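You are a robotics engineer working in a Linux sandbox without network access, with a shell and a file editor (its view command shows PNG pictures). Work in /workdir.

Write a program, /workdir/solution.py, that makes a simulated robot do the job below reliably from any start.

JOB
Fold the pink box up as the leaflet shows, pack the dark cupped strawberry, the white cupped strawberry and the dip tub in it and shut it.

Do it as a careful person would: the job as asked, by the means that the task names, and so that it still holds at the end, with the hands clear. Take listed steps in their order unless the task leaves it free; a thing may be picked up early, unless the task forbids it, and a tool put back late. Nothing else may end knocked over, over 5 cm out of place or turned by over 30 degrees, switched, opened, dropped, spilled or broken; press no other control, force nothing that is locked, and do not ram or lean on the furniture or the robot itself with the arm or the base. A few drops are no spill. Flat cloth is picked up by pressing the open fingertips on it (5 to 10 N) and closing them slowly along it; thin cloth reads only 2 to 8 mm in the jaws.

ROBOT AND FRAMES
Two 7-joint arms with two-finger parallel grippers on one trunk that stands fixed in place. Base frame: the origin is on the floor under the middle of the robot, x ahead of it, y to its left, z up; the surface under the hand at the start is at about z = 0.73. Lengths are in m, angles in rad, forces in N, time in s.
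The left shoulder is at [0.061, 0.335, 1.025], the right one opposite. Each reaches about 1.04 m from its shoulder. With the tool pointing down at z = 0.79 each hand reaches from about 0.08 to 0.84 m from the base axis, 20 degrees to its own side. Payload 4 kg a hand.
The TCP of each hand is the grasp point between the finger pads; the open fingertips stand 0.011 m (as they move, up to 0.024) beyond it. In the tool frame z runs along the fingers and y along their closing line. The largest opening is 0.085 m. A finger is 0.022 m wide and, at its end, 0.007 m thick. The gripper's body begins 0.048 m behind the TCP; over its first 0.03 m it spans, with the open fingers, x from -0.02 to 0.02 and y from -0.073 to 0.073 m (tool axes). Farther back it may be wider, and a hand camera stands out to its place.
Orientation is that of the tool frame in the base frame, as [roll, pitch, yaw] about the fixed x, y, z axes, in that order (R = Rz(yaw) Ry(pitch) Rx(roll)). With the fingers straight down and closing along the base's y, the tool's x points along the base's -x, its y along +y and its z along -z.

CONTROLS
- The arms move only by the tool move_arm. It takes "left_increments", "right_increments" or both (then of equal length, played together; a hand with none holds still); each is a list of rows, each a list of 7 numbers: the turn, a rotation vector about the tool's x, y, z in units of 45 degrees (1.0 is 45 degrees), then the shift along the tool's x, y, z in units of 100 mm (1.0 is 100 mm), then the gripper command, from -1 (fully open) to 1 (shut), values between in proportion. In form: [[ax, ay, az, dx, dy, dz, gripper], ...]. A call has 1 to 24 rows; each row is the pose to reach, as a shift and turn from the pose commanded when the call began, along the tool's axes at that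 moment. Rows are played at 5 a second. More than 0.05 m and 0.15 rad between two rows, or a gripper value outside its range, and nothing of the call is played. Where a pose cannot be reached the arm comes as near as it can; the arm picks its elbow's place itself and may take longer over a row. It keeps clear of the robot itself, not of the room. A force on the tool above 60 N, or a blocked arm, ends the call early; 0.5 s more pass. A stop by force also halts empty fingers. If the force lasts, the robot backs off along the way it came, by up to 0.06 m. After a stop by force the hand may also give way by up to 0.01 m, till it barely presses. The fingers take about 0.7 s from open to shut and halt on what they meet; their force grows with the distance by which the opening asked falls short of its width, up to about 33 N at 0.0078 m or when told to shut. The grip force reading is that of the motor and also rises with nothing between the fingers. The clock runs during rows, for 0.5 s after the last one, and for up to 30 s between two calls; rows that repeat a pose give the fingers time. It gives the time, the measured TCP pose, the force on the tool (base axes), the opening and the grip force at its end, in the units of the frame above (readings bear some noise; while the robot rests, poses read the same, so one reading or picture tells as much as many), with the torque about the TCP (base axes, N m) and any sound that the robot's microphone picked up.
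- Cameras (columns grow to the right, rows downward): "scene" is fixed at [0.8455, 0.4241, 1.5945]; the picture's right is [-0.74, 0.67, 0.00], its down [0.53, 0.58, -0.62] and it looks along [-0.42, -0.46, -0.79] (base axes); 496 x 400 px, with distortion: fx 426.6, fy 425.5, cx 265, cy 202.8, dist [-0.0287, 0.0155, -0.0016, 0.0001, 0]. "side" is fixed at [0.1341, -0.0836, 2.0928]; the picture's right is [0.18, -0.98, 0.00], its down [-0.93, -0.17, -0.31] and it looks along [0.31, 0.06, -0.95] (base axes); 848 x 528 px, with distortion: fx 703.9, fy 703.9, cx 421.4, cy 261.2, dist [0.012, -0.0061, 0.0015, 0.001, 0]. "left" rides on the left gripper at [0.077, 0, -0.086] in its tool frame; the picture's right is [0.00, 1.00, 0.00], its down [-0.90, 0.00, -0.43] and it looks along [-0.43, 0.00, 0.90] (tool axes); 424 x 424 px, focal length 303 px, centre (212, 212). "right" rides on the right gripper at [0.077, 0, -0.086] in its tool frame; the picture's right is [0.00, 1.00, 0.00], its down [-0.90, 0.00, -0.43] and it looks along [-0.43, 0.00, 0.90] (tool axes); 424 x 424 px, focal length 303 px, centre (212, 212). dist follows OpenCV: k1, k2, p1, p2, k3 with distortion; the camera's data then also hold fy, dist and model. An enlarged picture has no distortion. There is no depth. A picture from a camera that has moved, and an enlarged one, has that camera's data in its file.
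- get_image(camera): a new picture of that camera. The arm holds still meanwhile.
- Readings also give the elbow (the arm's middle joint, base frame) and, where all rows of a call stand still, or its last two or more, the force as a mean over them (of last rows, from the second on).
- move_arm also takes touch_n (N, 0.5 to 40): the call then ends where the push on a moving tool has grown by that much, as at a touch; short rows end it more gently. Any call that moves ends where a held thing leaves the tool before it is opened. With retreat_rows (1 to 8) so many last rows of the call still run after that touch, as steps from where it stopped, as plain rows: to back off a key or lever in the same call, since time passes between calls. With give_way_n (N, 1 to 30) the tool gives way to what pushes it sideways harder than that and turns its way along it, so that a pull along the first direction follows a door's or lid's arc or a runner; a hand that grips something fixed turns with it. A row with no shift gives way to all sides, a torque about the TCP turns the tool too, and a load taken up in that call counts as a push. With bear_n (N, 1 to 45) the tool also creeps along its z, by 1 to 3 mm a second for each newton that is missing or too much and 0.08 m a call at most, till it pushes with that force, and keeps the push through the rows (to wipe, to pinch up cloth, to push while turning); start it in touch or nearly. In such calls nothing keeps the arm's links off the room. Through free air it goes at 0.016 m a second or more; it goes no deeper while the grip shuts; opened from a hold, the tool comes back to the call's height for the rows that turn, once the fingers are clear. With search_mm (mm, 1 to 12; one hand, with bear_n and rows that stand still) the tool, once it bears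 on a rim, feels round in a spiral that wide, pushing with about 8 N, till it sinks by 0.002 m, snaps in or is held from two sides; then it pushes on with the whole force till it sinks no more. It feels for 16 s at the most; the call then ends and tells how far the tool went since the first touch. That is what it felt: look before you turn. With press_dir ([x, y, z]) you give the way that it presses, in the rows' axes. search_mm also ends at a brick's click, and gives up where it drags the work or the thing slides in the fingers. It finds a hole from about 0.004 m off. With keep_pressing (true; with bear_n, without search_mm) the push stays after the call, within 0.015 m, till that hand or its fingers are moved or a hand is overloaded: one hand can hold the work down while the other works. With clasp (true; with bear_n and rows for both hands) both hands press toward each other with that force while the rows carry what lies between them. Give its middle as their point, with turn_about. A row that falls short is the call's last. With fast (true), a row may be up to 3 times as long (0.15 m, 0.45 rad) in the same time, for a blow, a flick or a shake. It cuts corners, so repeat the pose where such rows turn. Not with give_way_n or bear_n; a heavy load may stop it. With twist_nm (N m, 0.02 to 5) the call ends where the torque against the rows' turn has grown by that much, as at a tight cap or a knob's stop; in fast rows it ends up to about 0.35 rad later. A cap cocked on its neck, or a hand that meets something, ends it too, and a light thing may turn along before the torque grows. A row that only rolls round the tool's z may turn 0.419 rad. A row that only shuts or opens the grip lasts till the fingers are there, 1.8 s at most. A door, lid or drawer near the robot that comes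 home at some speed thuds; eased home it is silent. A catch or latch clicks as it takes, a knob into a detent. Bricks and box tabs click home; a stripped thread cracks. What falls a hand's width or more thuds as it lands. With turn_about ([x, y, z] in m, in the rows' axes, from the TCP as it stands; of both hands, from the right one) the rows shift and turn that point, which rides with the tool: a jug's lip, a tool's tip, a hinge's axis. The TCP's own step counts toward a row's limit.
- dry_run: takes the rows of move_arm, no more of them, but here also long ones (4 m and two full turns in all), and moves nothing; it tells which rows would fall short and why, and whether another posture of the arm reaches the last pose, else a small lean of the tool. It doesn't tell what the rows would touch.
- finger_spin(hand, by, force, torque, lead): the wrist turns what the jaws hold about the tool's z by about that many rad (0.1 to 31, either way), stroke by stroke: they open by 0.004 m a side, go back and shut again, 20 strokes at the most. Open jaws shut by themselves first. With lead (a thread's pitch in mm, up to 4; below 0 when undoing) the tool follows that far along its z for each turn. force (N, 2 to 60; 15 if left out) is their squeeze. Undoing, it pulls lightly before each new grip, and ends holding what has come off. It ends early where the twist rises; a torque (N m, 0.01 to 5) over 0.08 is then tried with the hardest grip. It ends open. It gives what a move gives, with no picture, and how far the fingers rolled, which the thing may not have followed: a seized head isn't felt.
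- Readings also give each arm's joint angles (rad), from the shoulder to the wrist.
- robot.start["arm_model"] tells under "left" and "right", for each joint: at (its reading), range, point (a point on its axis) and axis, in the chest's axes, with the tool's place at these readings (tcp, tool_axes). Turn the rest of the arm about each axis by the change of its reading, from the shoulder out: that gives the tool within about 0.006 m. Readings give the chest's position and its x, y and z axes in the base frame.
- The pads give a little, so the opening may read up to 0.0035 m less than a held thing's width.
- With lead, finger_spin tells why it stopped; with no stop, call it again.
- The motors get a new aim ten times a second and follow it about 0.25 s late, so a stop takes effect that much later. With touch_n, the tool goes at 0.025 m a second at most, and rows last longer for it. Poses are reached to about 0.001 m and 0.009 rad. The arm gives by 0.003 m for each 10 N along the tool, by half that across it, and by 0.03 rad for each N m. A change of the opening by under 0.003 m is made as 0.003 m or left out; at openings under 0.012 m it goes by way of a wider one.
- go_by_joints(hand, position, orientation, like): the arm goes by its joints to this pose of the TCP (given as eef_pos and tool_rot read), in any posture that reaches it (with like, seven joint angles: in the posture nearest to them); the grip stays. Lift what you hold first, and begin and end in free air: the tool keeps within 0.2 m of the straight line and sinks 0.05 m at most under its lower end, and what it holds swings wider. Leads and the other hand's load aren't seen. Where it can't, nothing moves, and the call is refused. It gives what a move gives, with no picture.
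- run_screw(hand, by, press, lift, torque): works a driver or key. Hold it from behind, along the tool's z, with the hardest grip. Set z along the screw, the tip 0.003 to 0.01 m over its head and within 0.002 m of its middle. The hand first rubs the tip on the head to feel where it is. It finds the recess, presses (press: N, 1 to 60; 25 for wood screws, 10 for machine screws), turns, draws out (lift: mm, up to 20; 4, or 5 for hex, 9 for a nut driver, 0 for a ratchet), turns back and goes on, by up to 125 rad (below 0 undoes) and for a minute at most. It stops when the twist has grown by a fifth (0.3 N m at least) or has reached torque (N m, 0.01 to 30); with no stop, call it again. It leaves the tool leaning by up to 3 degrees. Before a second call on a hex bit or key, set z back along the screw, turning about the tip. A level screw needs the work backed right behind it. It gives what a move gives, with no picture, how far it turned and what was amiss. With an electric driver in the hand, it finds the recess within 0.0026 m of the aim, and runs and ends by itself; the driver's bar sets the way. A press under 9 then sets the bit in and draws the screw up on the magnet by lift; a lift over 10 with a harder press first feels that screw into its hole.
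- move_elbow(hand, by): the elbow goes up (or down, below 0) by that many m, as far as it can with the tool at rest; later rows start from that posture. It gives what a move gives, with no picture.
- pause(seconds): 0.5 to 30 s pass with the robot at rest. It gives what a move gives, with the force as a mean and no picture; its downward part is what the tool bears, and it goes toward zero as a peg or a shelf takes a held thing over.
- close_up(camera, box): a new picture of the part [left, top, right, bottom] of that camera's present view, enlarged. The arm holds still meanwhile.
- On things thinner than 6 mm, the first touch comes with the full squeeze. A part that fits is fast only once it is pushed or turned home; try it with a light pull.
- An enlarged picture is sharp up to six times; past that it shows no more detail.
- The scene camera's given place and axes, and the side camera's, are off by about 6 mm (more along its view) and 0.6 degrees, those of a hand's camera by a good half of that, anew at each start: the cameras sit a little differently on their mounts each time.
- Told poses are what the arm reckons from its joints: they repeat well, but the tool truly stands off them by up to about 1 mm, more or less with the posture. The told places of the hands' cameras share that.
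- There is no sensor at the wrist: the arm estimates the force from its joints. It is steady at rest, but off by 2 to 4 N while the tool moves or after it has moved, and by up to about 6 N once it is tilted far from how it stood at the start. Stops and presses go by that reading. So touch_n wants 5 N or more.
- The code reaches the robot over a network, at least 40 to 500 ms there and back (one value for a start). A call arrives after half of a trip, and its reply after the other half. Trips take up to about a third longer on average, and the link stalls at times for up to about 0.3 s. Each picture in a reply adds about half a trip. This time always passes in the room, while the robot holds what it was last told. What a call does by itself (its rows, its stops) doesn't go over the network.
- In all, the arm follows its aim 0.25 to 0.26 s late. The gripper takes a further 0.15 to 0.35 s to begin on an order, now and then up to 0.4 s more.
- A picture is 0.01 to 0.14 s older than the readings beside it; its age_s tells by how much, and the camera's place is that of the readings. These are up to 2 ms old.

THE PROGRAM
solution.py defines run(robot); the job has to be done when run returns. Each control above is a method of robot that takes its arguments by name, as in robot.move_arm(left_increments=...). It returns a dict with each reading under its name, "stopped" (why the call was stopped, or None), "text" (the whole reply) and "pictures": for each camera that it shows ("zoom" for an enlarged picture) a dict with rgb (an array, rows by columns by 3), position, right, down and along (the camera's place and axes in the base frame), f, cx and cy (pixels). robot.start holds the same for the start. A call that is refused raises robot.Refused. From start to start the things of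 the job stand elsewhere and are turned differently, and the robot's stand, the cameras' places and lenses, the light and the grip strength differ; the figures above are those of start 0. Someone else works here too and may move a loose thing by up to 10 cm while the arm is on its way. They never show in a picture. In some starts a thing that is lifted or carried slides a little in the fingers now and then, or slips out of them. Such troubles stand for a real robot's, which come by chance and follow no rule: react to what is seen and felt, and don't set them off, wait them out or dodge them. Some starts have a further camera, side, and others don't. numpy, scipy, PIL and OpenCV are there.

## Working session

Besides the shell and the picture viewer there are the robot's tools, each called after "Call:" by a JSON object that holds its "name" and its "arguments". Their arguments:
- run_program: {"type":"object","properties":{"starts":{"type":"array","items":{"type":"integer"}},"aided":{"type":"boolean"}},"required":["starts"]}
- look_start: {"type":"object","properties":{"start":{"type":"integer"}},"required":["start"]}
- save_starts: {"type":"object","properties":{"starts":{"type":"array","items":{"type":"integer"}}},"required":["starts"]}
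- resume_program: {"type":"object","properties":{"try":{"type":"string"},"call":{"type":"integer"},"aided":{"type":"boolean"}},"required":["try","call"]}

Start 0 reads:
time: 0.0
left_eef_pos: [0.448, 0.1031, 1.0494]
left_tool_rot: [-3.142, 0.0, -3.141]
left_contact_force: [0.0, 0.0, 0.0]
left_wrist_torque: [0.0, 0.0, 0.0]
left_opening: 0.0851
left_gripper_force: 0.1
left_joint angles: [0.241, 0.377, -0.426, 1.415, 0.155, 1.382, 2.473]
left_elbow: [0.21, 0.299, 1.417]
right_eef_pos: [0.4801, -0.4031, 1.0676]
right_tool_rot: [3.142, 0.0, 3.142]
right_contact_force: [0.0, 0.0, 0.0]
right_wrist_torque: [0.0, 0.0, 0.0]
right_opening: 0.0851
right_gripper_force: 0.0
right_joint angles: [0.515, 0.377, 1.012, 1.482, -0.319, 1.459, -2.641]
right_elbow: [0.2031, -0.2588, 1.4139]
chest position: [-0.0001, 0.0, 1.0248]
chest axes: [[1.0, 0.0, 0.0], [0.0, 1.0, 0.0], [0.0, 0.0, 1.0]]
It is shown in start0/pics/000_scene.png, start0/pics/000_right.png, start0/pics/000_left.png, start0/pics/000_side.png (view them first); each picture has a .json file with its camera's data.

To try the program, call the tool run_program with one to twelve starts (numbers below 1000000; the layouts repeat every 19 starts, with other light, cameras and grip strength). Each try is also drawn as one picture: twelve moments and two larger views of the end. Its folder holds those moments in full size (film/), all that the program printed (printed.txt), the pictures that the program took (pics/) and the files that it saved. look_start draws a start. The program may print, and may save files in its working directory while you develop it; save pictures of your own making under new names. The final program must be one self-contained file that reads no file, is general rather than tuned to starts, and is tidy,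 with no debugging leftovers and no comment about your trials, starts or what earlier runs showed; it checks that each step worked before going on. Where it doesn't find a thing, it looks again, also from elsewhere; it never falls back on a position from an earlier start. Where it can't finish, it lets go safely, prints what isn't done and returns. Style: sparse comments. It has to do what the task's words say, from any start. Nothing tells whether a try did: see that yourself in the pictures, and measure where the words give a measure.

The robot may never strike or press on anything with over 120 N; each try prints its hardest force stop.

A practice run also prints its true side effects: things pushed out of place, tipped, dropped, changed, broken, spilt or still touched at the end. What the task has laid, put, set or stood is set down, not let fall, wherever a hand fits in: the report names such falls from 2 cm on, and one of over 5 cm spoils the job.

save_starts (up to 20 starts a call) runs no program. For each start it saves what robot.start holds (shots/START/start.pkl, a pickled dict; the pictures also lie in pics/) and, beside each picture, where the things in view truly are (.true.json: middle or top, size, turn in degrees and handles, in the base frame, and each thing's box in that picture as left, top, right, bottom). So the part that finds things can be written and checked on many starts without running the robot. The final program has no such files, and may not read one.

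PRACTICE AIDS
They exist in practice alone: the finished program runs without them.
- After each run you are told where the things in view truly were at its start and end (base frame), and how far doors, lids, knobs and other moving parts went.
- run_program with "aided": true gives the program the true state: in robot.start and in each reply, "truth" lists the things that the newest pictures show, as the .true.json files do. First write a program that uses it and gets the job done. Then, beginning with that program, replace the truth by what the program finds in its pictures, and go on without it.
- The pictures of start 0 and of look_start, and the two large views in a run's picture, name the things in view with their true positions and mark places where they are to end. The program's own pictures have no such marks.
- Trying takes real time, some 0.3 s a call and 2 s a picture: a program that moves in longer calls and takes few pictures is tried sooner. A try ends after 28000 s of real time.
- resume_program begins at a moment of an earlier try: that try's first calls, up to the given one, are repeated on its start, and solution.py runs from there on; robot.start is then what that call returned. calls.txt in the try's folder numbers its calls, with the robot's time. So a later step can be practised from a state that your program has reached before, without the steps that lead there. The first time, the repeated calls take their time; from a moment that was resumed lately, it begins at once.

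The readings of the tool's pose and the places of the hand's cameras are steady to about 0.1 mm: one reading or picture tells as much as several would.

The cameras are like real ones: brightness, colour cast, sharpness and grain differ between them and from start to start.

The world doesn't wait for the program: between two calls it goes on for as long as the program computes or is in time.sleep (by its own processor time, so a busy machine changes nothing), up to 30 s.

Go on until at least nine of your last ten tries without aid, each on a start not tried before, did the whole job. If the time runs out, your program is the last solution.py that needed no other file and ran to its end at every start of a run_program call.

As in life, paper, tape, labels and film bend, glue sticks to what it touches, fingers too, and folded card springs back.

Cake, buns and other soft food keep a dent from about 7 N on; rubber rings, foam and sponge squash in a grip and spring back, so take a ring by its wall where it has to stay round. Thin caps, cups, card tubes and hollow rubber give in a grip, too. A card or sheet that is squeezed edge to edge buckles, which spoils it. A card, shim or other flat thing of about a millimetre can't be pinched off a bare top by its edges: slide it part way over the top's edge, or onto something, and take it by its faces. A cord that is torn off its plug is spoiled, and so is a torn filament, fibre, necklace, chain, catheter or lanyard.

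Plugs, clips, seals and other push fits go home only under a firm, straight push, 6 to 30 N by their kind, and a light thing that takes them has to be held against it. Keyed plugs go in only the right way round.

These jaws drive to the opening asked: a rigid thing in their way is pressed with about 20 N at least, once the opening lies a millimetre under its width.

```bash
cd /workdir; ls -laR . | head -60; nproc; free -g; python3 -V; pip list 2>/dev/null | head -50
```

```text
.:
total 16
drwxr-xr-x  4 agent agent 4096 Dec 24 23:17 .
drwxr-xr-x 22 root  root  4096 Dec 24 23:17 ..
drwxr-xr-x  2 agent agent 4096 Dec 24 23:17 pics
drwxr-xr-x  3 agent agent 4096 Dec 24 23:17 start0

./pics:
total 8
drwxr-xr-x 2 agent agent 4096 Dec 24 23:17 .
drwxr-xr-x 4 agent agent 4096 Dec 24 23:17 ..

./start0:
total 12
drwxr-xr-x 3 agent agent 4096 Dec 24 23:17 .
drwxr-xr-x 4 agent agent 4096 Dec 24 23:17 ..
drwxr-xr-x 2 agent agent 4096 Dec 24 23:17 pics

./start0/pics:
total 1448
drwxr-xr-x 2 agent agent   4096 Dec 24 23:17 .
drwxr-xr-x 3 agent agent   4096 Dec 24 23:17 ..
-rw-r--r-- 1 agent agent    196 Jan  1  1970 000_left.json
-rw-r--r-- 1 agent agent 232250 Jan  1  1970 000_left.png
-rw-r--r-- 1 agent agent    196 Jan  1  1970 000_right.json
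-rw-r--r-- 1 agent agent 269892 Jan  1  1970 000_right.png
-rw-r--r-- 1 agent agent    275 Jan  1  1970 000_scene.json
-rw-r--r-- 1 agent agent 308359 Jan  1  1970 000_scene.png
-rw-r--r-- 1 agent agent    275 Jan  1  1970 000_side.json
-rw-r--r-- 1 agent agent 642109 Jan  1  1970 000_side.png
2
               total        used        free      shared  buff/cache   available
Mem:               3           0           3           0           0           3
Swap:              0           0           0
Python 3.13.15
```

View /workdir/start0/pics/000_scene.png

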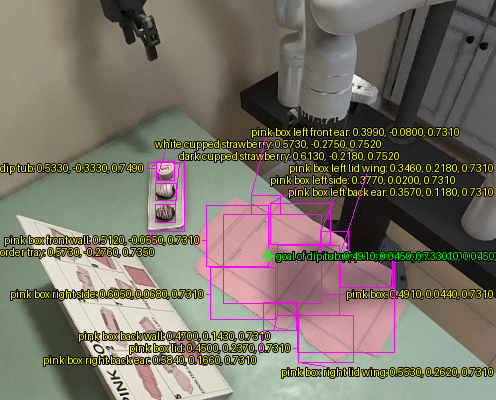

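View /workdir/start0/pics/000_side.png

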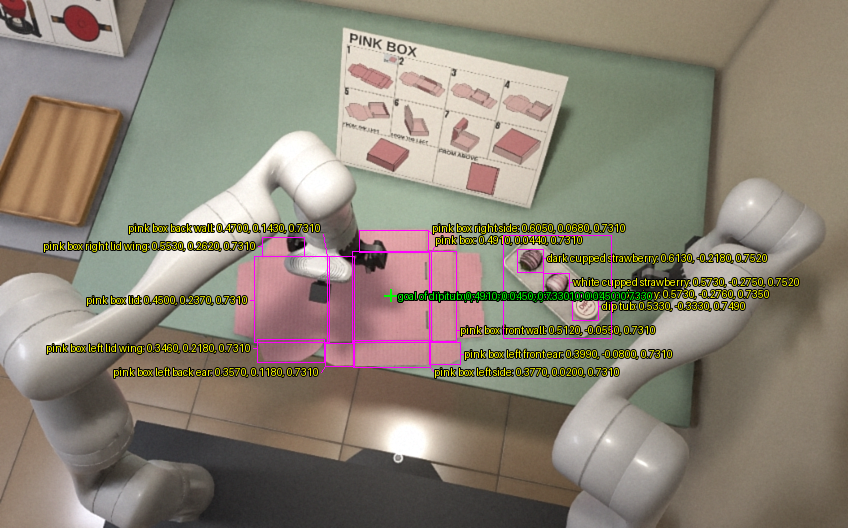

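View /workdir/start0/pics/000_left.png

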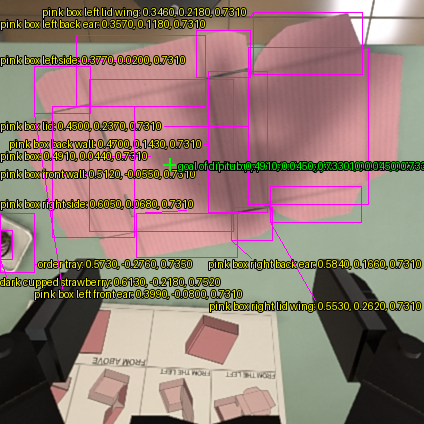

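View /workdir/start0/pics/000_right.png

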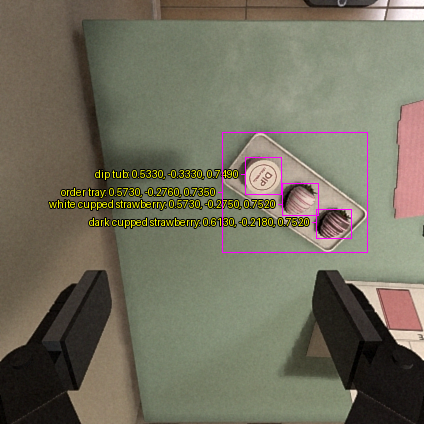

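Call:
{"name": "save_starts", "arguments": {"starts": [0,1,2,3,4,5,6,7,8,9,10,11,12,13,14,15,16,17,18]}}

```text
shots/0: start.pkl, pics/000_scene.true.json, pics/000_right.true.json, pics/000_left.true.json, pics/000_side.true.json
shots/1: start.pkl, pics/000_scene.true.json, pics/000_right.true.json, pics/000_left.true.json, pics/000_side.true.json
shots/2: start.pkl, pics/000_scene.true.json, pics/000_right.true.json, pics/000_left.true.json, pics/000_side.true.json
shots/3: start.pkl, pics/000_scene.true.json, pics/000_right.true.json, pics/000_left.true.json, pics/000_side.true.json
shots/4: start.pkl, pics/000_scene.true.json, pics/000_right.true.json, pics/000_left.true.json, pics/000_side.true.json
shots/5: start.pkl, pics/000_scene.true.json, pics/000_right.true.json, pics/000_left.true.json, pics/000_side.true.json
shots/6: start.pkl, pics/000_scene.true.json, pics/000_right.true.json, pics/000_left.true.json, pics/000_side.true.json
shots/7: start.pkl, pics/000_scene.true.json, pics/000_right.true.json, pics/000_left.true.json, pics/000_side.true.json
shots/8: start.pkl, pics/000_scene.true.json, pics/000_right.true.json, pics/000_left.true.json, pics/000_side.true.json
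shots/9: start.pkl, pics/000_scene.true.json, pics/000_right.true.json, pics/000_left.true.json, pics/000_side.true.json
shots/10: start.pkl, pics/000_scene.true.json, pics/000_right.true.json, pics/000_left.true.json, pics/000_side.true.json
shots/11: start.pkl, pics/000_scene.true.json, pics/000_right.true.json, pics/000_left.true.json, pics/000_side.true.json
shots/12: start.pkl, pics/000_scene.true.json, pics/000_right.true.json, pics/000_left.true.json, pics/000_side.true.json
shots/13: start.pkl, pics/000_scene.true.json, pics/000_right.true.json, pics/000_left.true.json, pics/000_side.true.json
shots/14: start.pkl, pics/000_scene.true.json, pics/000_right.true.json, pics/000_left.true.json, pics/000_side.true.json
shots/15: start.pkl, pics/000_scene.true.json, pics/000_right.true.json, pics/000_left.true.json, pics/000_side.true.json
shots/16: start.pkl, pics/000_scene.true.json, pics/000_right.true.json, pics/000_left.true.json, pics/000_side.true.json
shots/17: start.pkl, pics/000_scene.true.json, pics/000_right.true.json, pics/000_left.true.json, pics/000_side.true.json
shots/18: start.pkl, pics/000_scene.true.json, pics/000_right.true.json, pics/000_left.true.json, pics/000_side.true.json
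```

```bash
cd /workdir; cat start0/pics/*.json; python3 -c "import numpy, scipy, cv2, PIL; print(numpy.__version__, scipy.__version__, cv2.__version__, PIL.__version__)"; python3 -c "import matplotlib; print(matplotlib.__version__)"; python3 -c "import mujoco"
```

```text
{"position": [0.3713, 0.104, 1.1362], "right": [0.0007, 1.0, -0.0004], "down": [0.9037, -0.0004, 0.4281], "along": [0.4281, -0.0006, -0.9037], "f": 303.2, "cx": 212.0, "cy": 212.0, "age_s": 0.041}{"position": [0.4034, -0.404, 1.154], "right": [0.0013, 1.0, -0.0012], "down": [0.9033, -0.0007, 0.4291], "along": [0.4291, -0.0016, -0.9033], "f": 303.2, "cx": 212.0, "cy": 212.0, "age_s": 0.041}{"position": [0.8455, 0.4241, 1.5945], "right": [-0.74, 0.6726, 0.0], "down": [0.5289, 0.5819, -0.6178], "along": [-0.4155, -0.4572, -0.7863], "f": 426.6, "cx": 265.0, "cy": 202.8, "fy": 425.5, "dist": [-0.0287, 0.0155, -0.0016, 0.0001, 0], "model": "radial", "age_s": 0.102}{"position": [0.1341, -0.0836, 2.0928], "right": [0.1792, -0.9838, 0.0], "down": [-0.9349, -0.1703, -0.3115], "along": [0.3065, 0.0558, -0.9502], "f": 703.9, "cx": 421.4, "cy": 261.2, "fy": 703.9, "dist": [0.012, -0.0061, 0.0015, 0.001, 0], "model": "radial", "age_s": 0.046}2.3.5 1.16.1 4.12.0 12.3.0Traceback (most recent call last):
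  File "<string>", line 1, in <module>
    import matplotlib; print(matplotlib.__version__)
    ^^^^^^^^^^^^^^^^^
ModuleNotFoundError: No module named 'matplotlib'
```

```bash
cd /workdir; python3 -c "import mujoco; print(mujoco.__version__)"; python3 -m pip list 2>/dev/null; cat shots/0/pics/000_side.true.json; echo; python3 -c "
import pickle
s=pickle.load(open('shots/0/start.pkl','rb'))
for k,v in s.items():
    if k!='pictures': print(k, repr(v)[:3000])
print({k:list(v) for k,v in s['pictures'].items()})
"
```

```text
3.10.0
{"time_s": 0.0, "things": [{"name": "pink box", "centre": [0.491, 0.044, 0.731], "size": [0.183, 0.153, 0.003], "yaw": 12.0, "tilt": 0, "foot_top_z": [0.73, 0.733], "box": [352, 251, 431, 342]}, {"name": "dark cupped strawberry", "centre": [0.613, -0.218, 0.752], "size": [0.042, 0.052, 0.037], "yaw": 55.0, "tilt": 0, "foot_top_z": [0.734, 0.771], "box": [517, 249, 543, 272]}, {"name": "pink box inside", "top": [0.491, 0.045, 0.733], "size": [0.156, 0.116], "yaw": 12.0}, {"name": "white cupped strawberry", "centre": [0.573, -0.275, 0.752], "size": [0.042, 0.052, 0.037], "yaw": 55.0, "tilt": 0, "foot_top_z": [0.734, 0.771], "box": [543, 273, 569, 296]}, {"name": "dip tub", "centre": [0.533, -0.333, 0.749], "size": [0.048, 0.048, 0.031], "yaw": -35.0, "tilt": 0, "foot_top_z": [0.734, 0.765], "box": [572, 294, 598, 320]}, {"name": "pink box back wall", "centre": [0.47, 0.143, 0.731], "moves": "turns", "axis": [0.98, 0.21, 0.0], "pivot": [0.475, 0.119, 0.731], "now": -0.0, "shut_open": [90.0, 0.0], "box": [327, 256, 354, 343]}, {"name": "pink box left back ear", "centre": [0.357, 0.118, 0.731], "handles": [[0.362, 0.141, 0.731]], "moves": "turns", "axis": [0.98, 0.21, 0.0], "pivot": [0.362, 0.091, 0.731], "now": 0.0, "shut_open": [90.0, 0.0], "box":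 [325, 343, 354, 366]}, {"name": "pink box left side", "centre": [0.377, 0.02, 0.731], "moves": "turns", "axis": [-0.21, 0.98, 0.0], "pivot": [0.401, 0.025, 0.731], "now": -0.0, "shut_open": [90.0, 0.0], "box": [353, 340, 430, 367]}, {"name": "pink box lid", "centre": [0.45, 0.237, 0.731], "moves": "turns", "axis": [0.98, 0.21, 0.0], "pivot": [0.465, 0.167, 0.731], "now": 0.0, "shut_open": [90.0, 0.0], "box": [254, 256, 329, 342]}, {"name": "pink box right back ear", "centre": [0.584, 0.166, 0.731], "handles": [[0.575, 0.186, 0.731]], "moves": "turns", "axis": [0.98, 0.21, 0.0], "pivot": [0.59, 0.139, 0.731], "now": 0.0, "shut_open": [90.0, 0.0]}, {"name": "pink box left lid wing", "centre": [0.346, 0.218, 0.731], "handles": [[0.33, 0.226, 0.731]], "moves": "turns", "axis": [-0.21, 0.98, 0.0], "pivot": [0.365, 0.219, 0.731], "now": 0.0, "shut_open": [90.0, 0.0], "box": [257, 339, 324, 362]}, {"name": "pink box right side", "centre": [0.605, 0.068, 0.731], "moves": "turns", "axis": [0.21, -0.98, 0.0], "pivot": [0.58, 0.063, 0.731], "now": 0.0, "shut_open": [90.0, 0.0], "box": [359, 230, 428, 252]}, {"name": "pink box front wall", "centre": [0.512, -0.055, 0.731], "moves": "turns", "axis": [-0.98, -0.21, 0.0], "pivot": [0.507, -0.031, 0.731], "now": -0.0, "shut_open": [90.0, 0.0], "box": [429, 251, 456, 341]}, {"name": "order tray", "centre": [0.573, -0.276, 0.735], "size": [0.09, 0.22, 0.011], "yaw": -35.0, "tilt": 0, "foot_top_z": [0.73, 0.741], "box": [503, 235, 611, 338]}, {"name": "pink box left front ear", "centre": [0.399, -0.08, 0.731], "handles": [[0.413, -0.101, 0.731]], "moves": "turns", "axis": [-0.98, -0.21, 0.0], "pivot": [0.392, -0.052, 0.731], "now": -0.0, "shut_open": [90.0, 0.0], "box": [429, 342, 460, 364]}, {"name": "pink box right lid wing", "centre":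 [0.553, 0.262, 0.731], "handles": [[0.565, 0.276, 0.731]], "moves": "turns", "axis": [0.21, -0.98, 0.0], "pivot": [0.535, 0.255, 0.731], "now": 0.0, "shut_open": [90.0, 0.0], "box": [262, 237, 304, 256]}]}
stopped None
text 'time: 0.0\nleft_eef_pos: [0.448, 0.1031, 1.0494]\nleft_tool_rot: [-3.142, 0.0, -3.141]\nleft_contact_force: [0.0, 0.0, 0.0]\nleft_wrist_torque: [0.0, 0.0, 0.0]\nleft_opening: 0.0851\nleft_gripper_force: 0.1\nleft_joint angles: [0.241, 0.377, -0.426, 1.415, 0.155, 1.382, 2.473]\nleft_elbow: [0.21, 0.299, 1.417]\nright_eef_pos: [0.4801, -0.4031, 1.0676]\nright_tool_rot: [3.142, 0.0, 3.142]\nright_contact_force: [0.0, 0.0, 0.0]\nright_wrist_torque: [0.0, 0.0, 0.0]\nright_opening: 0.0851\nright_gripper_force: 0.0\nright_joint angles: [0.515, 0.377, 1.012, 1.482, -0.319, 1.459, -2.641]\nright_elbow: [0.2031, -0.2588, 1.4139]\nchest position: [-0.0001, 0.0, 1.0248]\nchest axes: [[1.0, 0.0, 0.0], [0.0, 1.0, 0.0], [0.0, 0.0, 1.0]]'
time 0.0
left_eef_pos [0.448, 0.1031, 1.0494]
left_tool_rot [-3.142, 0.0, -3.141]
left_contact_force [0.0, 0.0, 0.0]
left_wrist_torque [0.0, 0.0, 0.0]
left_opening 0.0851
left_gripper_force 0.1
left_joint angles [0.241, 0.377, -0.426, 1.415, 0.155, 1.382, 2.473]
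left_elbow [0.21, 0.299, 1.417]
right_eef_pos [0.4801, -0.4031, 1.0676]
right_tool_rot [3.142, 0.0, 3.142]
right_contact_force [0.0, 0.0, 0.0]
right_wrist_torque [0.0, 0.0, 0.0]
right_opening 0.0851
right_gripper_force 0.0
right_joint angles [0.515, 0.377, 1.012, 1.482, -0.319, 1.459, -2.641]
right_elbow [0.2031, -0.2588, 1.4139]
chest position [-0.0001, 0.0, 1.0248]
chest axes [[1.0, 0.0, 0.0], [0.0, 1.0, 0.0], [0.0, 0.0, 1.0]]
arm_model {'left': {'at': [0.24016, 0.37734, -0.42516, 1.41494, 0.15516, 1.383, 2.47366], 'range': [[-3.05433, 3.05433], [-2.19911, 2.19911], [-3.05433, 3.05433], [0.03491, 2.53073], [-3.05433, 3.05433], [-2.04204, 2.04204], [-3.05433, 3.05433]], 'point': [[0.06, 0.33, -0.1284], [0.0613, 0.3352, 0.0], [0.1381, 0.323, 0.1956], [0.2096, 0.2995, 0.3921], [0.3666, 0.1676, 0.3541], [0.4482, 0.103, 0.3342], [0.448, 0.1029, 0.1668]], 'axis': [[0.0, 0.0, -1.0], [0.2379, 0.9713, 0.0], [0.3578, -0.0876, 0.9297], [0.5891, 0.7936, -0.1519], [0.7713, -0.6084, -0.1873], [0.6193, 0.7852, -0.0001], [-0.0005, 0.0003, -1.0]], 'slides': [False, False, False, False, False, False, False], 'tcp': [0.4479, 0.103, 0.0247], 'tool_axes': [[-1.0, -0.0001, 0.0005], [-0.0001, 1.0, 0.0003], [-0.0005, 0.0003, -1.0]]}, 'right': {'at': [0.514, 0.37629, 1.01142, 1.48161, -0.31852, 1.45857, -2.64121], 'range': [[-3.05433, 3.05433], [-2.19911, 2.19911], [-3.05433, 3.05433], [0.03491, 2.53073], [-3.05433, 3.05433], [-2.04204, 2.04204], [-3.05433, 3.05433]], 'point': [[0.06, -0.33, -0.1284], [0.0626, -0.3347, 0.0], [0.1331, -0.3022, 0.1957], [0.2031, -0.2588, 0.3893], [0.3875, -0.3528, 0.3641], [0.4799, -0.4033, 0.3523], [0.4801, -0.4032, 0.1849]], 'axis': [[0.0, 0.0, 1.0], [-0.4917, 0.8707, 0.0], [-0.32, -0.1807, -0.93], [0.4255, 0.8497, -0.3115], [-0.8717, 0.4773, 0.1113], [0.4803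, 0.8771, -0.0002], [-0.0004, 0.0005, 1.0]], 'slides': [False, False, False, False, False, False, False], 'tcp': [0.4802, -0.4032, 0.0428], 'tool_axes': [[-1.0, 0.0006, -0.0004], [0.0006, 1.0, -0.0005], [0.0004, -0.0005, -1.0]]}}
{'scene': ['position', 'right', 'down', 'along', 'f', 'cx', 'cy', 'fy', 'dist', 'model', 'age_s', 'rgb'], 'right': ['position', 'right', 'down', 'along', 'f', 'cx', 'cy', 'age_s', 'rgb'], 'left': ['position', 'right', 'down', 'along', 'f', 'cx', 'cy', 'age_s', 'rgb'], 'side': ['position', 'right', 'down', 'along', 'f', 'cx', 'cy', 'fy', 'dist', 'model', 'age_s', 'rgb']}
```

```bash
cd /workdir; cat > solution.py <<'E'
import numpy as np
from PIL import Image
def run(robot):
    def cu(cam, box, name):
        r = robot.close_up(camera=cam, box=box)
        p = r['pictures']['zoom']
        print(name, p['rgb'].shape, {k:v for k,v in p.items() if k!='rgb'})
        Image.fromarray(p['rgb']).save(name+'.png')
    cu('side',[330,20,580,215],'leaf')
    cu('side',[335,40,455,130],'leaf_a')
    cu('side',[440,55,570,175],'leaf_b')
    cu('side',[335,90,455,180],'leaf_c')
    cu('side',[220,220,500,380],'box')
    cu('side',[490,220,630,350],'tray')
    cu('scene',[190,190,410,370],'box2')
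    cu('scene',[130,150,210,240],'tray2')
    cu('left',[20,0,424,270],'box3')
E
python3 - <<'E'
import json,glob,pickle
for i in range(19):
    th={}
    for f in glob.glob(f'/workdir/shots/{i}/pics/*.true.json'):
        for t in json.load(open(f))['things']: th[t['name']]=t
    s=pickle.load(open(f'/workdir/shots/{i}/start.pkl','rb'))
    print(i, list(s['pictures']), s['left_eef_pos'], s['right_eef_pos'], s['chest position'])
    for n in th:
        if 'moves' not in th[n]:
            t=th[n]; print('    ',n,t.get('centre',t.get('top')),t['size'],t['yaw'])
E
```

```text
0 ['scene', 'right', 'left', 'side'] [0.448, 0.1031, 1.0494] [0.4801, -0.4031, 1.0676] [-0.0001, 0.0, 1.0248]
     pink box [0.491, 0.044, 0.731] [0.183, 0.153, 0.003] 12.0
     dark cupped strawberry [0.613, -0.218, 0.752] [0.042, 0.052, 0.037] 55.0
     pink box inside [0.491, 0.045, 0.733] [0.156, 0.116] 12.0
     white cupped strawberry [0.573, -0.275, 0.752] [0.042, 0.052, 0.037] 55.0
     dip tub [0.533, -0.333, 0.749] [0.048, 0.048, 0.031] -35.0
     order tray [0.573, -0.276, 0.735] [0.09, 0.22, 0.011] -35.0
1 ['scene', 'right', 'left', 'side'] [0.456, 0.0604, 0.9691] [0.5293, -0.3536, 0.9985] [-0.0, 0.0, 1.0247]
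     pink box [0.477, 0.069, 0.731] [0.183, 0.153, 0.003] -11.0
     dark cupped strawberry [0.386, -0.203, 0.752] [0.042, 0.052, 0.037] 148.0
     pink box inside [0.477, 0.07, 0.733] [0.156, 0.116] -11.0
     white cupped strawberry [0.445, -0.24, 0.752] [0.042, 0.052, 0.037] 148.0
     dip tub [0.505, -0.277, 0.749] [0.048, 0.048, 0.031] 58.0
     order tray [0.445, -0.24, 0.735] [0.09, 0.22, 0.011] 58.0
2 ['scene', 'right', 'left', 'side'] [0.3751, -0.0292, 0.9713] [0.4686, -0.4511, 1.0061] [0.0001, -0.0001, 1.0247]
     pink box [0.351, 0.08, 0.731] [0.183, 0.153, 0.003] 2.0
     dark cupped strawberry [0.318, -0.324, 0.752] [0.042, 0.052, 0.037] -175.0
     pink box inside [0.351, 0.082, 0.733] [0.156, 0.116] 2.0
     white cupped strawberry [0.387, -0.318, 0.752] [0.042, 0.052, 0.037] -175.0
     dip tub [0.457, -0.312, 0.749] [0.048, 0.048, 0.031] 95.0
     order tray [0.387, -0.318, 0.735] [0.09, 0.22, 0.011] 95.0
3 ['scene', 'right', 'left', 'side'] [0.5278, 0.1302, 0.9984] [0.4828, -0.2489, 1.045] [-0.0001, 0.0002, 1.0248]
     pink box [0.559, 0.074, 0.731] [0.183, 0.153, 0.003] 25.0
     dark cupped strawberry [0.537, -0.188, 0.752] [0.042, 0.052, 0.037] 90.0
     pink box inside [0.558, 0.076, 0.733] [0.156, 0.116] 25.0
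     white cupped strawberry [0.537, -0.258, 0.752] [0.042, 0.052, 0.037] 90.0
     dip tub [0.538, -0.328, 0.749] [0.048, 0.048, 0.031] 0.0
     order tray [0.538, -0.258, 0.735] [0.09, 0.22, 0.011] 0.0
4 ['scene', 'right', 'left', 'side'] [0.3759, 0.0196, 1.0072] [0.4146, -0.4592, 1.0465] [-0.0, -0.0001, 1.0247]
     pink box [0.474, -0.022, 0.731] [0.183, 0.153, 0.003] -13.0
     dark cupped strawberry [0.505, -0.277, 0.752] [0.042, 0.052, 0.037] 15.0
     pink box inside [0.474, -0.02, 0.733] [0.156, 0.116] -13.0
     white cupped strawberry [0.438, -0.295, 0.752] [0.042, 0.052, 0.037] 15.0
     dip tub [0.37, -0.314, 0.749] [0.048, 0.048, 0.031] -75.0
     order tray [0.438, -0.295, 0.735] [0.09, 0.22, 0.011] -75.0
5 ['scene', 'right', 'left', 'side'] [0.4481, 0.1021, 1.0332] [0.4583, -0.2921, 1.0312] [0.0001, -0.0, 1.0246]
     pink box [0.458, 0.055, 0.731] [0.183, 0.153, 0.003] -12.0
     dark cupped strawberry [0.362, -0.172, 0.752] [0.042, 0.052, 0.037] 173.0
     pink box inside [0.458, 0.056, 0.733] [0.156, 0.116] -12.0
     white cupped strawberry [0.431, -0.181, 0.752] [0.042, 0.052, 0.037] 173.0
     dip tub [0.501, -0.189, 0.749] [0.048, 0.048, 0.031] 83.0
     order tray [0.431, -0.18, 0.735] [0.09, 0.22, 0.011] 83.0
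6 ['scene', 'right', 'left', 'side'] [0.5165, 0.1683, 1.0155] [0.5512, -0.3993, 0.9821] [0.0001, 0.0002, 1.0248]
     pink box [0.388, 0.104, 0.731] [0.183, 0.153, 0.003] -5.0
     dark cupped strawberry [0.398, -0.231, 0.752] [0.042, 0.052, 0.037] 178.0
     pink box inside [0.388, 0.106, 0.733] [0.156, 0.116] -5.0
     white cupped strawberry [0.468, -0.234, 0.752] [0.042, 0.052, 0.037] 178.0
     dip tub [0.538, -0.236, 0.749] [0.048, 0.048, 0.031] 88.0
     box leaflet [0.741, 0.174, 0.863] [0.42, 0.193, 0.265] -95.0
     order tray [0.468, -0.234, 0.735] [0.09, 0.22, 0.011] 88.0
7 ['scene', 'right', 'left', 'side'] [0.5223, 0.1497, 0.9954] [0.5475, -0.4211, 1.001] [0.0, 0.0001, 1.0249]
     pink box [0.443, 0.076, 0.731] [0.183, 0.153, 0.003] 23.0
     dark cupped strawberry [0.548, -0.329, 0.752] [0.042, 0.052, 0.037] -86.0
     pink box inside [0.442, 0.078, 0.733] [0.156, 0.116] 23.0
     white cupped strawberry [0.544, -0.259, 0.752] [0.042, 0.052, 0.037] -86.0
     dip tub [0.539, -0.189, 0.749] [0.048, 0.048, 0.031] -176.0
     box leaflet [0.78, 0.114, 0.863] [0.42, 0.193, 0.265] -104.0
     order tray [0.543, -0.259, 0.735] [0.09, 0.22, 0.011] -176.0
8 ['scene', 'right', 'left', 'side'] [0.5294, 0.1221, 1.0187] [0.4484, -0.3069, 1.032] [0.0001, -0.0, 1.0248]
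     pink box [0.468, 0.02, 0.731] [0.183, 0.153, 0.003] -1.0
     dark cupped strawberry [0.559, -0.22, 0.752] [0.042, 0.052, 0.037] 45.0
     pink box inside [0.468, 0.022, 0.733] [0.156, 0.116] -1.0
     white cupped strawberry [0.509, -0.269, 0.752] [0.042, 0.052, 0.037] 45.0
     dip tub [0.461, -0.319, 0.749] [0.048, 0.048, 0.031] -45.0
     order tray [0.51, -0.27, 0.735] [0.09, 0.22, 0.011] -45.0
9 ['scene', 'right', 'left', 'side'] [0.4507, 0.0906, 1.0614] [0.4612, -0.2889, 1.0572] [-0.0, -0.0, 1.0247]
     pink box [0.466, 0.034, 0.731] [0.183, 0.153, 0.003] 22.0
     dark cupped strawberry [0.637, -0.237, 0.752] [0.042, 0.052, 0.037] 1.0
     pink box inside [0.465, 0.036, 0.733] [0.156, 0.116] 22.0
     white cupped strawberry [0.567, -0.238, 0.752] [0.042, 0.052, 0.037] 1.0
     dip tub [0.497, -0.24, 0.749] [0.048, 0.048, 0.031] -89.0
     order tray [0.567, -0.239, 0.735] [0.09, 0.22, 0.011] -89.0
10 ['scene', 'right', 'left', 'side'] [0.451, 0.088, 1.0353] [0.4973, -0.4241, 1.0206] [0.0001, 0.0001, 1.0248]
     pink box [0.41, 0.06, 0.731] [0.183, 0.153, 0.003] 5.0
     dark cupped strawberry [0.526, -0.262, 0.752] [0.042, 0.052, 0.037] -9.0
     pink box inside [0.41, 0.062, 0.733] [0.156, 0.116] 5.0
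     white cupped strawberry [0.457, -0.251, 0.752] [0.042, 0.052, 0.037] -9.0
     dip tub [0.388, -0.241, 0.749] [0.048, 0.048, 0.031] -99.0
     order tray [0.457, -0.252, 0.735] [0.09, 0.22, 0.011] -99.0
11 ['scene', 'right', 'left', 'side'] [0.5072, 0.1943, 0.9651] [0.5199, -0.3079, 1.0025] [-0.0, -0.0, 1.0249]
     pink box [0.513, 0.109, 0.731] [0.183, 0.153, 0.003] -2.0
     dark cupped strawberry [0.663, -0.223, 0.752] [0.042, 0.052, 0.037] -4.0
     pink box inside [0.513, 0.111, 0.733] [0.156, 0.116] -2.0
     white cupped strawberry [0.593, -0.218, 0.752] [0.042, 0.052, 0.037] -4.0
     dip tub [0.523, -0.213, 0.749] [0.048, 0.048, 0.031] -94.0
     order tray [0.593, -0.219, 0.735] [0.09, 0.22, 0.011] -94.0
12 ['scene', 'right', 'left', 'side'] [0.538, 0.0789, 1.0068] [0.4929, -0.4115, 1.0582] [0.0001, -0.0001, 1.0247]
     pink box [0.54, 0.007, 0.731] [0.183, 0.153, 0.003] 12.0
     dark cupped strawberry [0.673, -0.204, 0.752] [0.042, 0.052, 0.037] 103.0
     pink box inside [0.54, 0.009, 0.733] [0.156, 0.116] 12.0
     white cupped strawberry [0.688, -0.272, 0.752] [0.042, 0.052, 0.037] 103.0
     dip tub [0.705, -0.34, 0.749] [0.048, 0.048, 0.031] 13.0
13 ['scene', 'right', 'left', 'side'] [0.3732, -0.0493, 0.9805] [0.3621, -0.5124, 0.977] [-0.0001, 0.0001, 1.0247]
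     pink box [0.445, -0.084, 0.731] [0.183, 0.153, 0.003] -12.0
     dark cupped strawberry [0.453, -0.358, 0.752] [0.042, 0.052, 0.037] -9.0
     pink box inside [0.445, -0.082, 0.733] [0.156, 0.116] -12.0
     white cupped strawberry [0.384, -0.346, 0.752] [0.042, 0.052, 0.037] -9.0
     dip tub [0.315, -0.335, 0.749] [0.048, 0.048, 0.031] -99.0
     order tray [0.384, -0.347, 0.735] [0.09, 0.22, 0.011] -99.0
14 ['scene', 'right', 'left', 'side'] [0.3763, 0.0164, 1.0079] [0.4808, -0.4747, 1.0403] [-0.0001, 0.0, 1.0249]
     pink box [0.418, -0.07, 0.731] [0.183, 0.153, 0.003] -3.0
     dark cupped strawberry [0.506, -0.324, 0.752] [0.042, 0.052, 0.037] -170.0
     pink box inside [0.418, -0.068, 0.733] [0.156, 0.116] -3.0
     white cupped strawberry [0.575, -0.311, 0.752] [0.042, 0.052, 0.037] -170.0
     dip tub [0.643, -0.298, 0.749] [0.048, 0.048, 0.031] 100.0
15 ['scene', 'right', 'left', 'side'] [0.5365, 0.0872, 0.9883] [0.4738, -0.266, 1.065] [0.0, -0.0, 1.0247]
     pink box [0.476, 0.107, 0.731] [0.183, 0.153, 0.003] 4.0
     dark cupped strawberry [0.436, -0.187, 0.752] [0.042, 0.052, 0.037] 83.0
     pink box inside [0.475, 0.109, 0.733] [0.156, 0.116] 4.0
     white cupped strawberry [0.428, -0.256, 0.752] [0.042, 0.052, 0.037] 83.0
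     dip tub [0.42, -0.326, 0.749] [0.048, 0.048, 0.031] -7.0
     order tray [0.428, -0.256, 0.735] [0.09, 0.22, 0.011] -7.0
16 ['scene', 'right', 'left', 'side'] [0.4519, 0.0831, 1.0633] [0.4885, -0.3939, 1.0341] [0.0001, -0.0001, 1.0247]
     pink box [0.509, 0.064, 0.731] [0.183, 0.153, 0.003] -12.0
     dark cupped strawberry [0.442, -0.238, 0.752] [0.042, 0.052, 0.037] 108.0
     pink box inside [0.509, 0.066, 0.733] [0.156, 0.116] -12.0
     white cupped strawberry [0.464, -0.304, 0.752] [0.042, 0.052, 0.037] 108.0
     dip tub [0.487, -0.371, 0.749] [0.048, 0.048, 0.031] 18.0
     order tray [0.465, -0.304, 0.735] [0.09, 0.22, 0.011] 18.0
17 ['scene', 'right', 'left', 'side'] [0.5188, 0.1598, 1.0287] [0.5258, -0.3417, 0.9971] [-0.0, 0.0001, 1.0249]
     pink box [0.393, 0.123, 0.731] [0.183, 0.153, 0.003] 22.0
     dark cupped strawberry [0.404, -0.176, 0.752] [0.042, 0.052, 0.037] 176.0
     pink box inside [0.392, 0.124, 0.733] [0.156, 0.116] 22.0
     white cupped strawberry [0.473, -0.18, 0.752] [0.042, 0.052, 0.037] 176.0
     dip tub [0.543, -0.184, 0.749] [0.048, 0.048, 0.031] 86.0
     order tray [0.474, -0.18, 0.735] [0.09, 0.22, 0.011] 86.0
     box leaflet [0.763, 0.146, 0.863] [0.42, 0.193, 0.265] -86.0
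18 ['scene', 'right', 'left', 'side'] [0.45, 0.0961, 1.0666] [0.4865, -0.2417, 1.0073] [-0.0001, -0.0001, 1.0248]
     pink box [0.447, 0.103, 0.731] [0.183, 0.153, 0.003] 0.0
     dark cupped strawberry [0.536, -0.287, 0.752] [0.042, 0.052, 0.037] -135.0
     pink box inside [0.447, 0.105, 0.733] [0.156, 0.116] 0.0
     white cupped strawberry [0.585, -0.237, 0.752] [0.042, 0.052, 0.037] -135.0
     dip tub [0.634, -0.187, 0.749] [0.048, 0.048, 0.031] 135.0
     order tray [0.585, -0.237, 0.735] [0.09, 0.22, 0.011] 135.0
```

Call:
{"name": "run_program", "arguments": {"starts": [0], "aided": true}}

```text
start 0: the program ran to its end; ended at 3 s after 9 calls; force stops 0; side effects: none; picture: runs/002_start0/film.png
truly, at the start (base frame, m): pink box middle [0.491, 0.044, 0.731], turned 12.0 degrees; dark cupped strawberry middle [0.613, -0.218, 0.752], turned 55.0 degrees; pink box inside top [0.491, 0.045, 0.733], turned 12.0 degrees; white cupped strawberry middle [0.573, -0.275, 0.752], turned 55.0 degrees; dip tub middle [0.533, -0.333, 0.749], turned -35.0 degrees; pink box back wall middle [0.47, 0.143, 0.731], turned to -0.0 degrees (shut 90.0, open 0.0); pink box left back ear middle [0.357, 0.118, 0.731], turned to 0.0 degrees (shut 90.0, open 0.0); pink box left side middle [0.377, 0.02, 0.731], turned to -0.0 degrees (shut 90.0, open 0.0); pink box lid middle [0.45, 0.237, 0.731], turned to 0.0 degrees (shut 90.0, open 0.0); pink box right back ear middle [0.584, 0.166, 0.731], turned to 0.0 degrees (shut 90.0, open 0.0); pink box left lid wing middle [0.346, 0.218, 0.731], turned to 0.0 degrees (shut 90.0, open 0.0); pink box right side middle [0.605, 0.068, 0.731], turned to 0.0 degrees (shut 90.0, open 0.0); pink box front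 wall middle [0.512, -0.055, 0.731], turned to -0.0 degrees (shut 90.0, open 0.0); order tray middle [0.573, -0.276, 0.735], turned -35.0 degrees; pink box left front ear middle [0.399, -0.08, 0.731], turned to -0.0 degrees (shut 90.0, open 0.0); pink box right lid wing middle [0.553, 0.262, 0.731], turned to 0.0 degrees (shut 90.0, open 0.0)
truly, at the end (base frame, m): pink box middle [0.491, 0.044, 0.731], turned 12.0 degrees; dark cupped strawberry middle [0.613, -0.218, 0.752], turned 55.0 degrees; pink box inside top [0.491, 0.045, 0.733], turned 12.0 degrees; white cupped strawberry middle [0.573, -0.275, 0.752], turned 55.0 degrees; dip tub middle [0.533, -0.333, 0.749], turned -35.0 degrees; pink box back wall middle [0.47, 0.143, 0.731], turned to -0.0 degrees (shut 90.0, open 0.0); pink box left back ear middle [0.357, 0.118, 0.731], turned to 0.0 degrees (shut 90.0, open 0.0); pink box left side middle [0.377, 0.02, 0.731], turned to -0.0 degrees (shut 90.0, open 0.0); pink box lid middle [0.45, 0.237, 0.731], turned to 0.0 degrees (shut 90.0, open 0.0); pink box right back ear middle [0.584, 0.166, 0.731], turned to 0.0 degrees (shut 90.0, open 0.0); pink box left lid wing middle [0.346, 0.218, 0.731], turned to 0.0 degrees (shut 90.0, open 0.0); pink box right side middle [0.605, 0.068, 0.731], turned to 0.0 degrees (shut 90.0, open 0.0); pink box front wall middle [0.512, -0.055, 0.731], turned to -0.0 degrees (shut 90.0, open 0.0); order tray middle [0.573, -0.276, 0.735], turned -35.0 degrees; pink box left front ear middle [0.399, -0.08, 0.731], turned to -0.0 degrees (shut 90.0, open 0.0); pink box right lid wing middle [0.553, 0.262, 0.731], turned to 0.0 degrees (shut 90.0, open 0.0)
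truly, parts that move: pink box back wall turns from 90 (shut) to 0 (open) degrees: -0 at the start, -0 to -0 on the way, -0 at the end; pink box left back ear turns from 90 (shut) to 0 (open) degrees: 0 at the start, 0 to 0 on the way, 0 at the end; pink box left side turns from 90 (shut) to 0 (open) degrees: -0 at the start, -0 to -0 on the way, -0 at the end; pink box lid turns from 90 (shut) to 0 (open) degrees: 0 at the start, 0 to 0 on the way, 0 at the end; pink box right back ear turns from 90 (shut) to 0 (open) degrees: 0 at the start, 0 to 0 on the way, 0 at the end; pink box left lid wing turns from 90 (shut) to 0 (open) degrees: 0 at the start, 0 to 0 on the way, 0 at the end; pink box right side turns from 90 (shut) to 0 (open) degrees: 0 at the start, 0 to 0 on the way, 0 at the end; pink box front wall turns from 90 (shut) to 0 (open) degrees: -0 at the start, -0 to -0 on the way, -0 at the end
leaf (527, 848, 3) {'position': array([ 0.1341, -0.0836,  2.0928]), 'right': array([ 0.1792, -0.9838,  0.    ]), 'down': array([-0.9349, -0.1703, -0.3115]), 'along': array([ 0.3065,  0.0558, -0.9502]), 'f': 1901.2, 'cx': 333.5, 'cy': 651.6, 'age_s': 0.07}
leaf_a (527, 848, 3) {'position': array([ 0.1341, -0.0836,  2.0928]), 'right': array([ 0.1792, -0.9838,  0.    ]), 'down': array([-0.9349, -0.1703, -0.3115]), 'along': array([ 0.3065,  0.0558, -0.9502]), 'f': 4119.8, 'cx': 578.6, 'cy': 1295.0, 'age_s': 0.051}
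leaf_b (527, 848, 3) {'position': array([ 0.1341, -0.0836,  2.0928]), 'right': array([ 0.1792, -0.9838,  0.    ]), 'down': array([-0.9349, -0.1703, -0.3115]), 'along': array([ 0.3065,  0.0558, -0.9502]), 'f': 3088.5, 'cx': 57.7, 'cy': 904.8, 'age_s': 0.099}
leaf_c (527, 848, 3) {'position': array([ 0.1341, -0.0836,  2.0928]), 'right': array([ 0.1792, -0.9838,  0.    ]), 'down': array([-0.9349, -0.1703, -0.3115]), 'along': array([ 0.3065,  0.0558, -0.9502]), 'f': 4116.0, 'cx': 578.2, 'cy': 1001.7, 'age_s': 0.05}
box (527, 848, 3) {'position': array([ 0.1341, -0.0836,  2.0928]), 'right': array([ 0.1792, -0.9838,  0.    ]), 'down': array([-0.9349, -0.1703, -0.3115]), 'along': array([ 0.3065,  0.0558, -0.9502]), 'f': 2132.4, 'cx': 610.0, 'cy': 146.1, 'age_s': 0.052}
tray (527, 848, 3) {'position': array([ 0.1341, -0.0836,  2.0928]), 'right': array([ 0.1792, -0.9838,  0.    ]), 'down': array([-0.9349, -0.1703, -0.3115]), 'along': array([ 0.3065,  0.0558, -0.9502]), 'f': 2852.9, 'cx': -136.9, 'cy': 167.2, 'age_s': 0.053}
box2 (394, 496, 3) {'position': array([0.8455, 0.4241, 1.5945]), 'right': array([-0.74  ,  0.6726,  0.    ]), 'down': array([ 0.5289,  0.5819, -0.6178]), 'along': array([-0.4155, -0.4572, -0.7863]), 'f': 924.3, 'cx': 171.4, 'cy': 27.7, 'age_s': 0.074}
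tray2 (394, 496, 3) {'position': array([0.8455, 0.4241, 1.5945]), 'right': array([-0.74  ,  0.6726,  0.    ]), 'down': array([ 0.5289,  0.5819, -0.6178]), 'along': array([-0.4155, -0.4572, -0.7863]), 'f': 1858.2, 'cx': 662.6, 'cy': 230.8, 'age_s': 0.058}
box3 (424, 424, 3) {'position': array([0.3713, 0.1039, 1.1362]), 'right': array([ 7.e-04,  1.e+00, -4.e-04]), 'down': array([ 9.037e-01, -4.000e-04,  4.281e-01]), 'along': array([ 4.281e-01, -6.000e-04, -9.037e-01]), 'f': 318.2, 'cx': 201.5, 'cy': 222.5, 'age_s': 0.028}
```

```bash
cd /workdir; ls -R runs | head -60; cat runs/002_start0/calls.txt
```

```text
runs:
002_start0

runs/002_start0:
box.png
box2.png
box3.png
calls.txt
film
film.png
leaf.png
leaf_a.png
leaf_b.png
leaf_c.png
pics
printed.txt
solution.py
tray.png
tray2.png

runs/002_start0/film:
00_0s.png
01_0s.png
02_0s.png
03_0s.png
04_0s.png
05_0s.png
06_3s.png
07_3s.png
08_3s.png
09_3s.png
10_3s.png
11_3s.png

runs/002_start0/pics:
000_left.json
000_left.png
000_right.json
000_right.png
000_scene.json
000_scene.png
000_side.json
000_side.png
001_zoom.json
001_zoom.png
002_zoom.json
002_zoom.png
003_zoom.json
003_zoom.png
004_zoom.json
004_zoom.png
005_zoom.json
005_zoom.png
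006_zoom.json
006_zoom.png
007_zoom.json
007_zoom.png
008_zoom.json
008_zoom.png
009_zoom.json
1 0.1 s close_up
2 0.5 s close_up
3 0.8 s close_up
4 1.2 s close_up
5 1.6 s close_up
6 2.0 s close_up
7 2.4 s close_up
8 2.7 s close_up
9 2.9 s close_up
```

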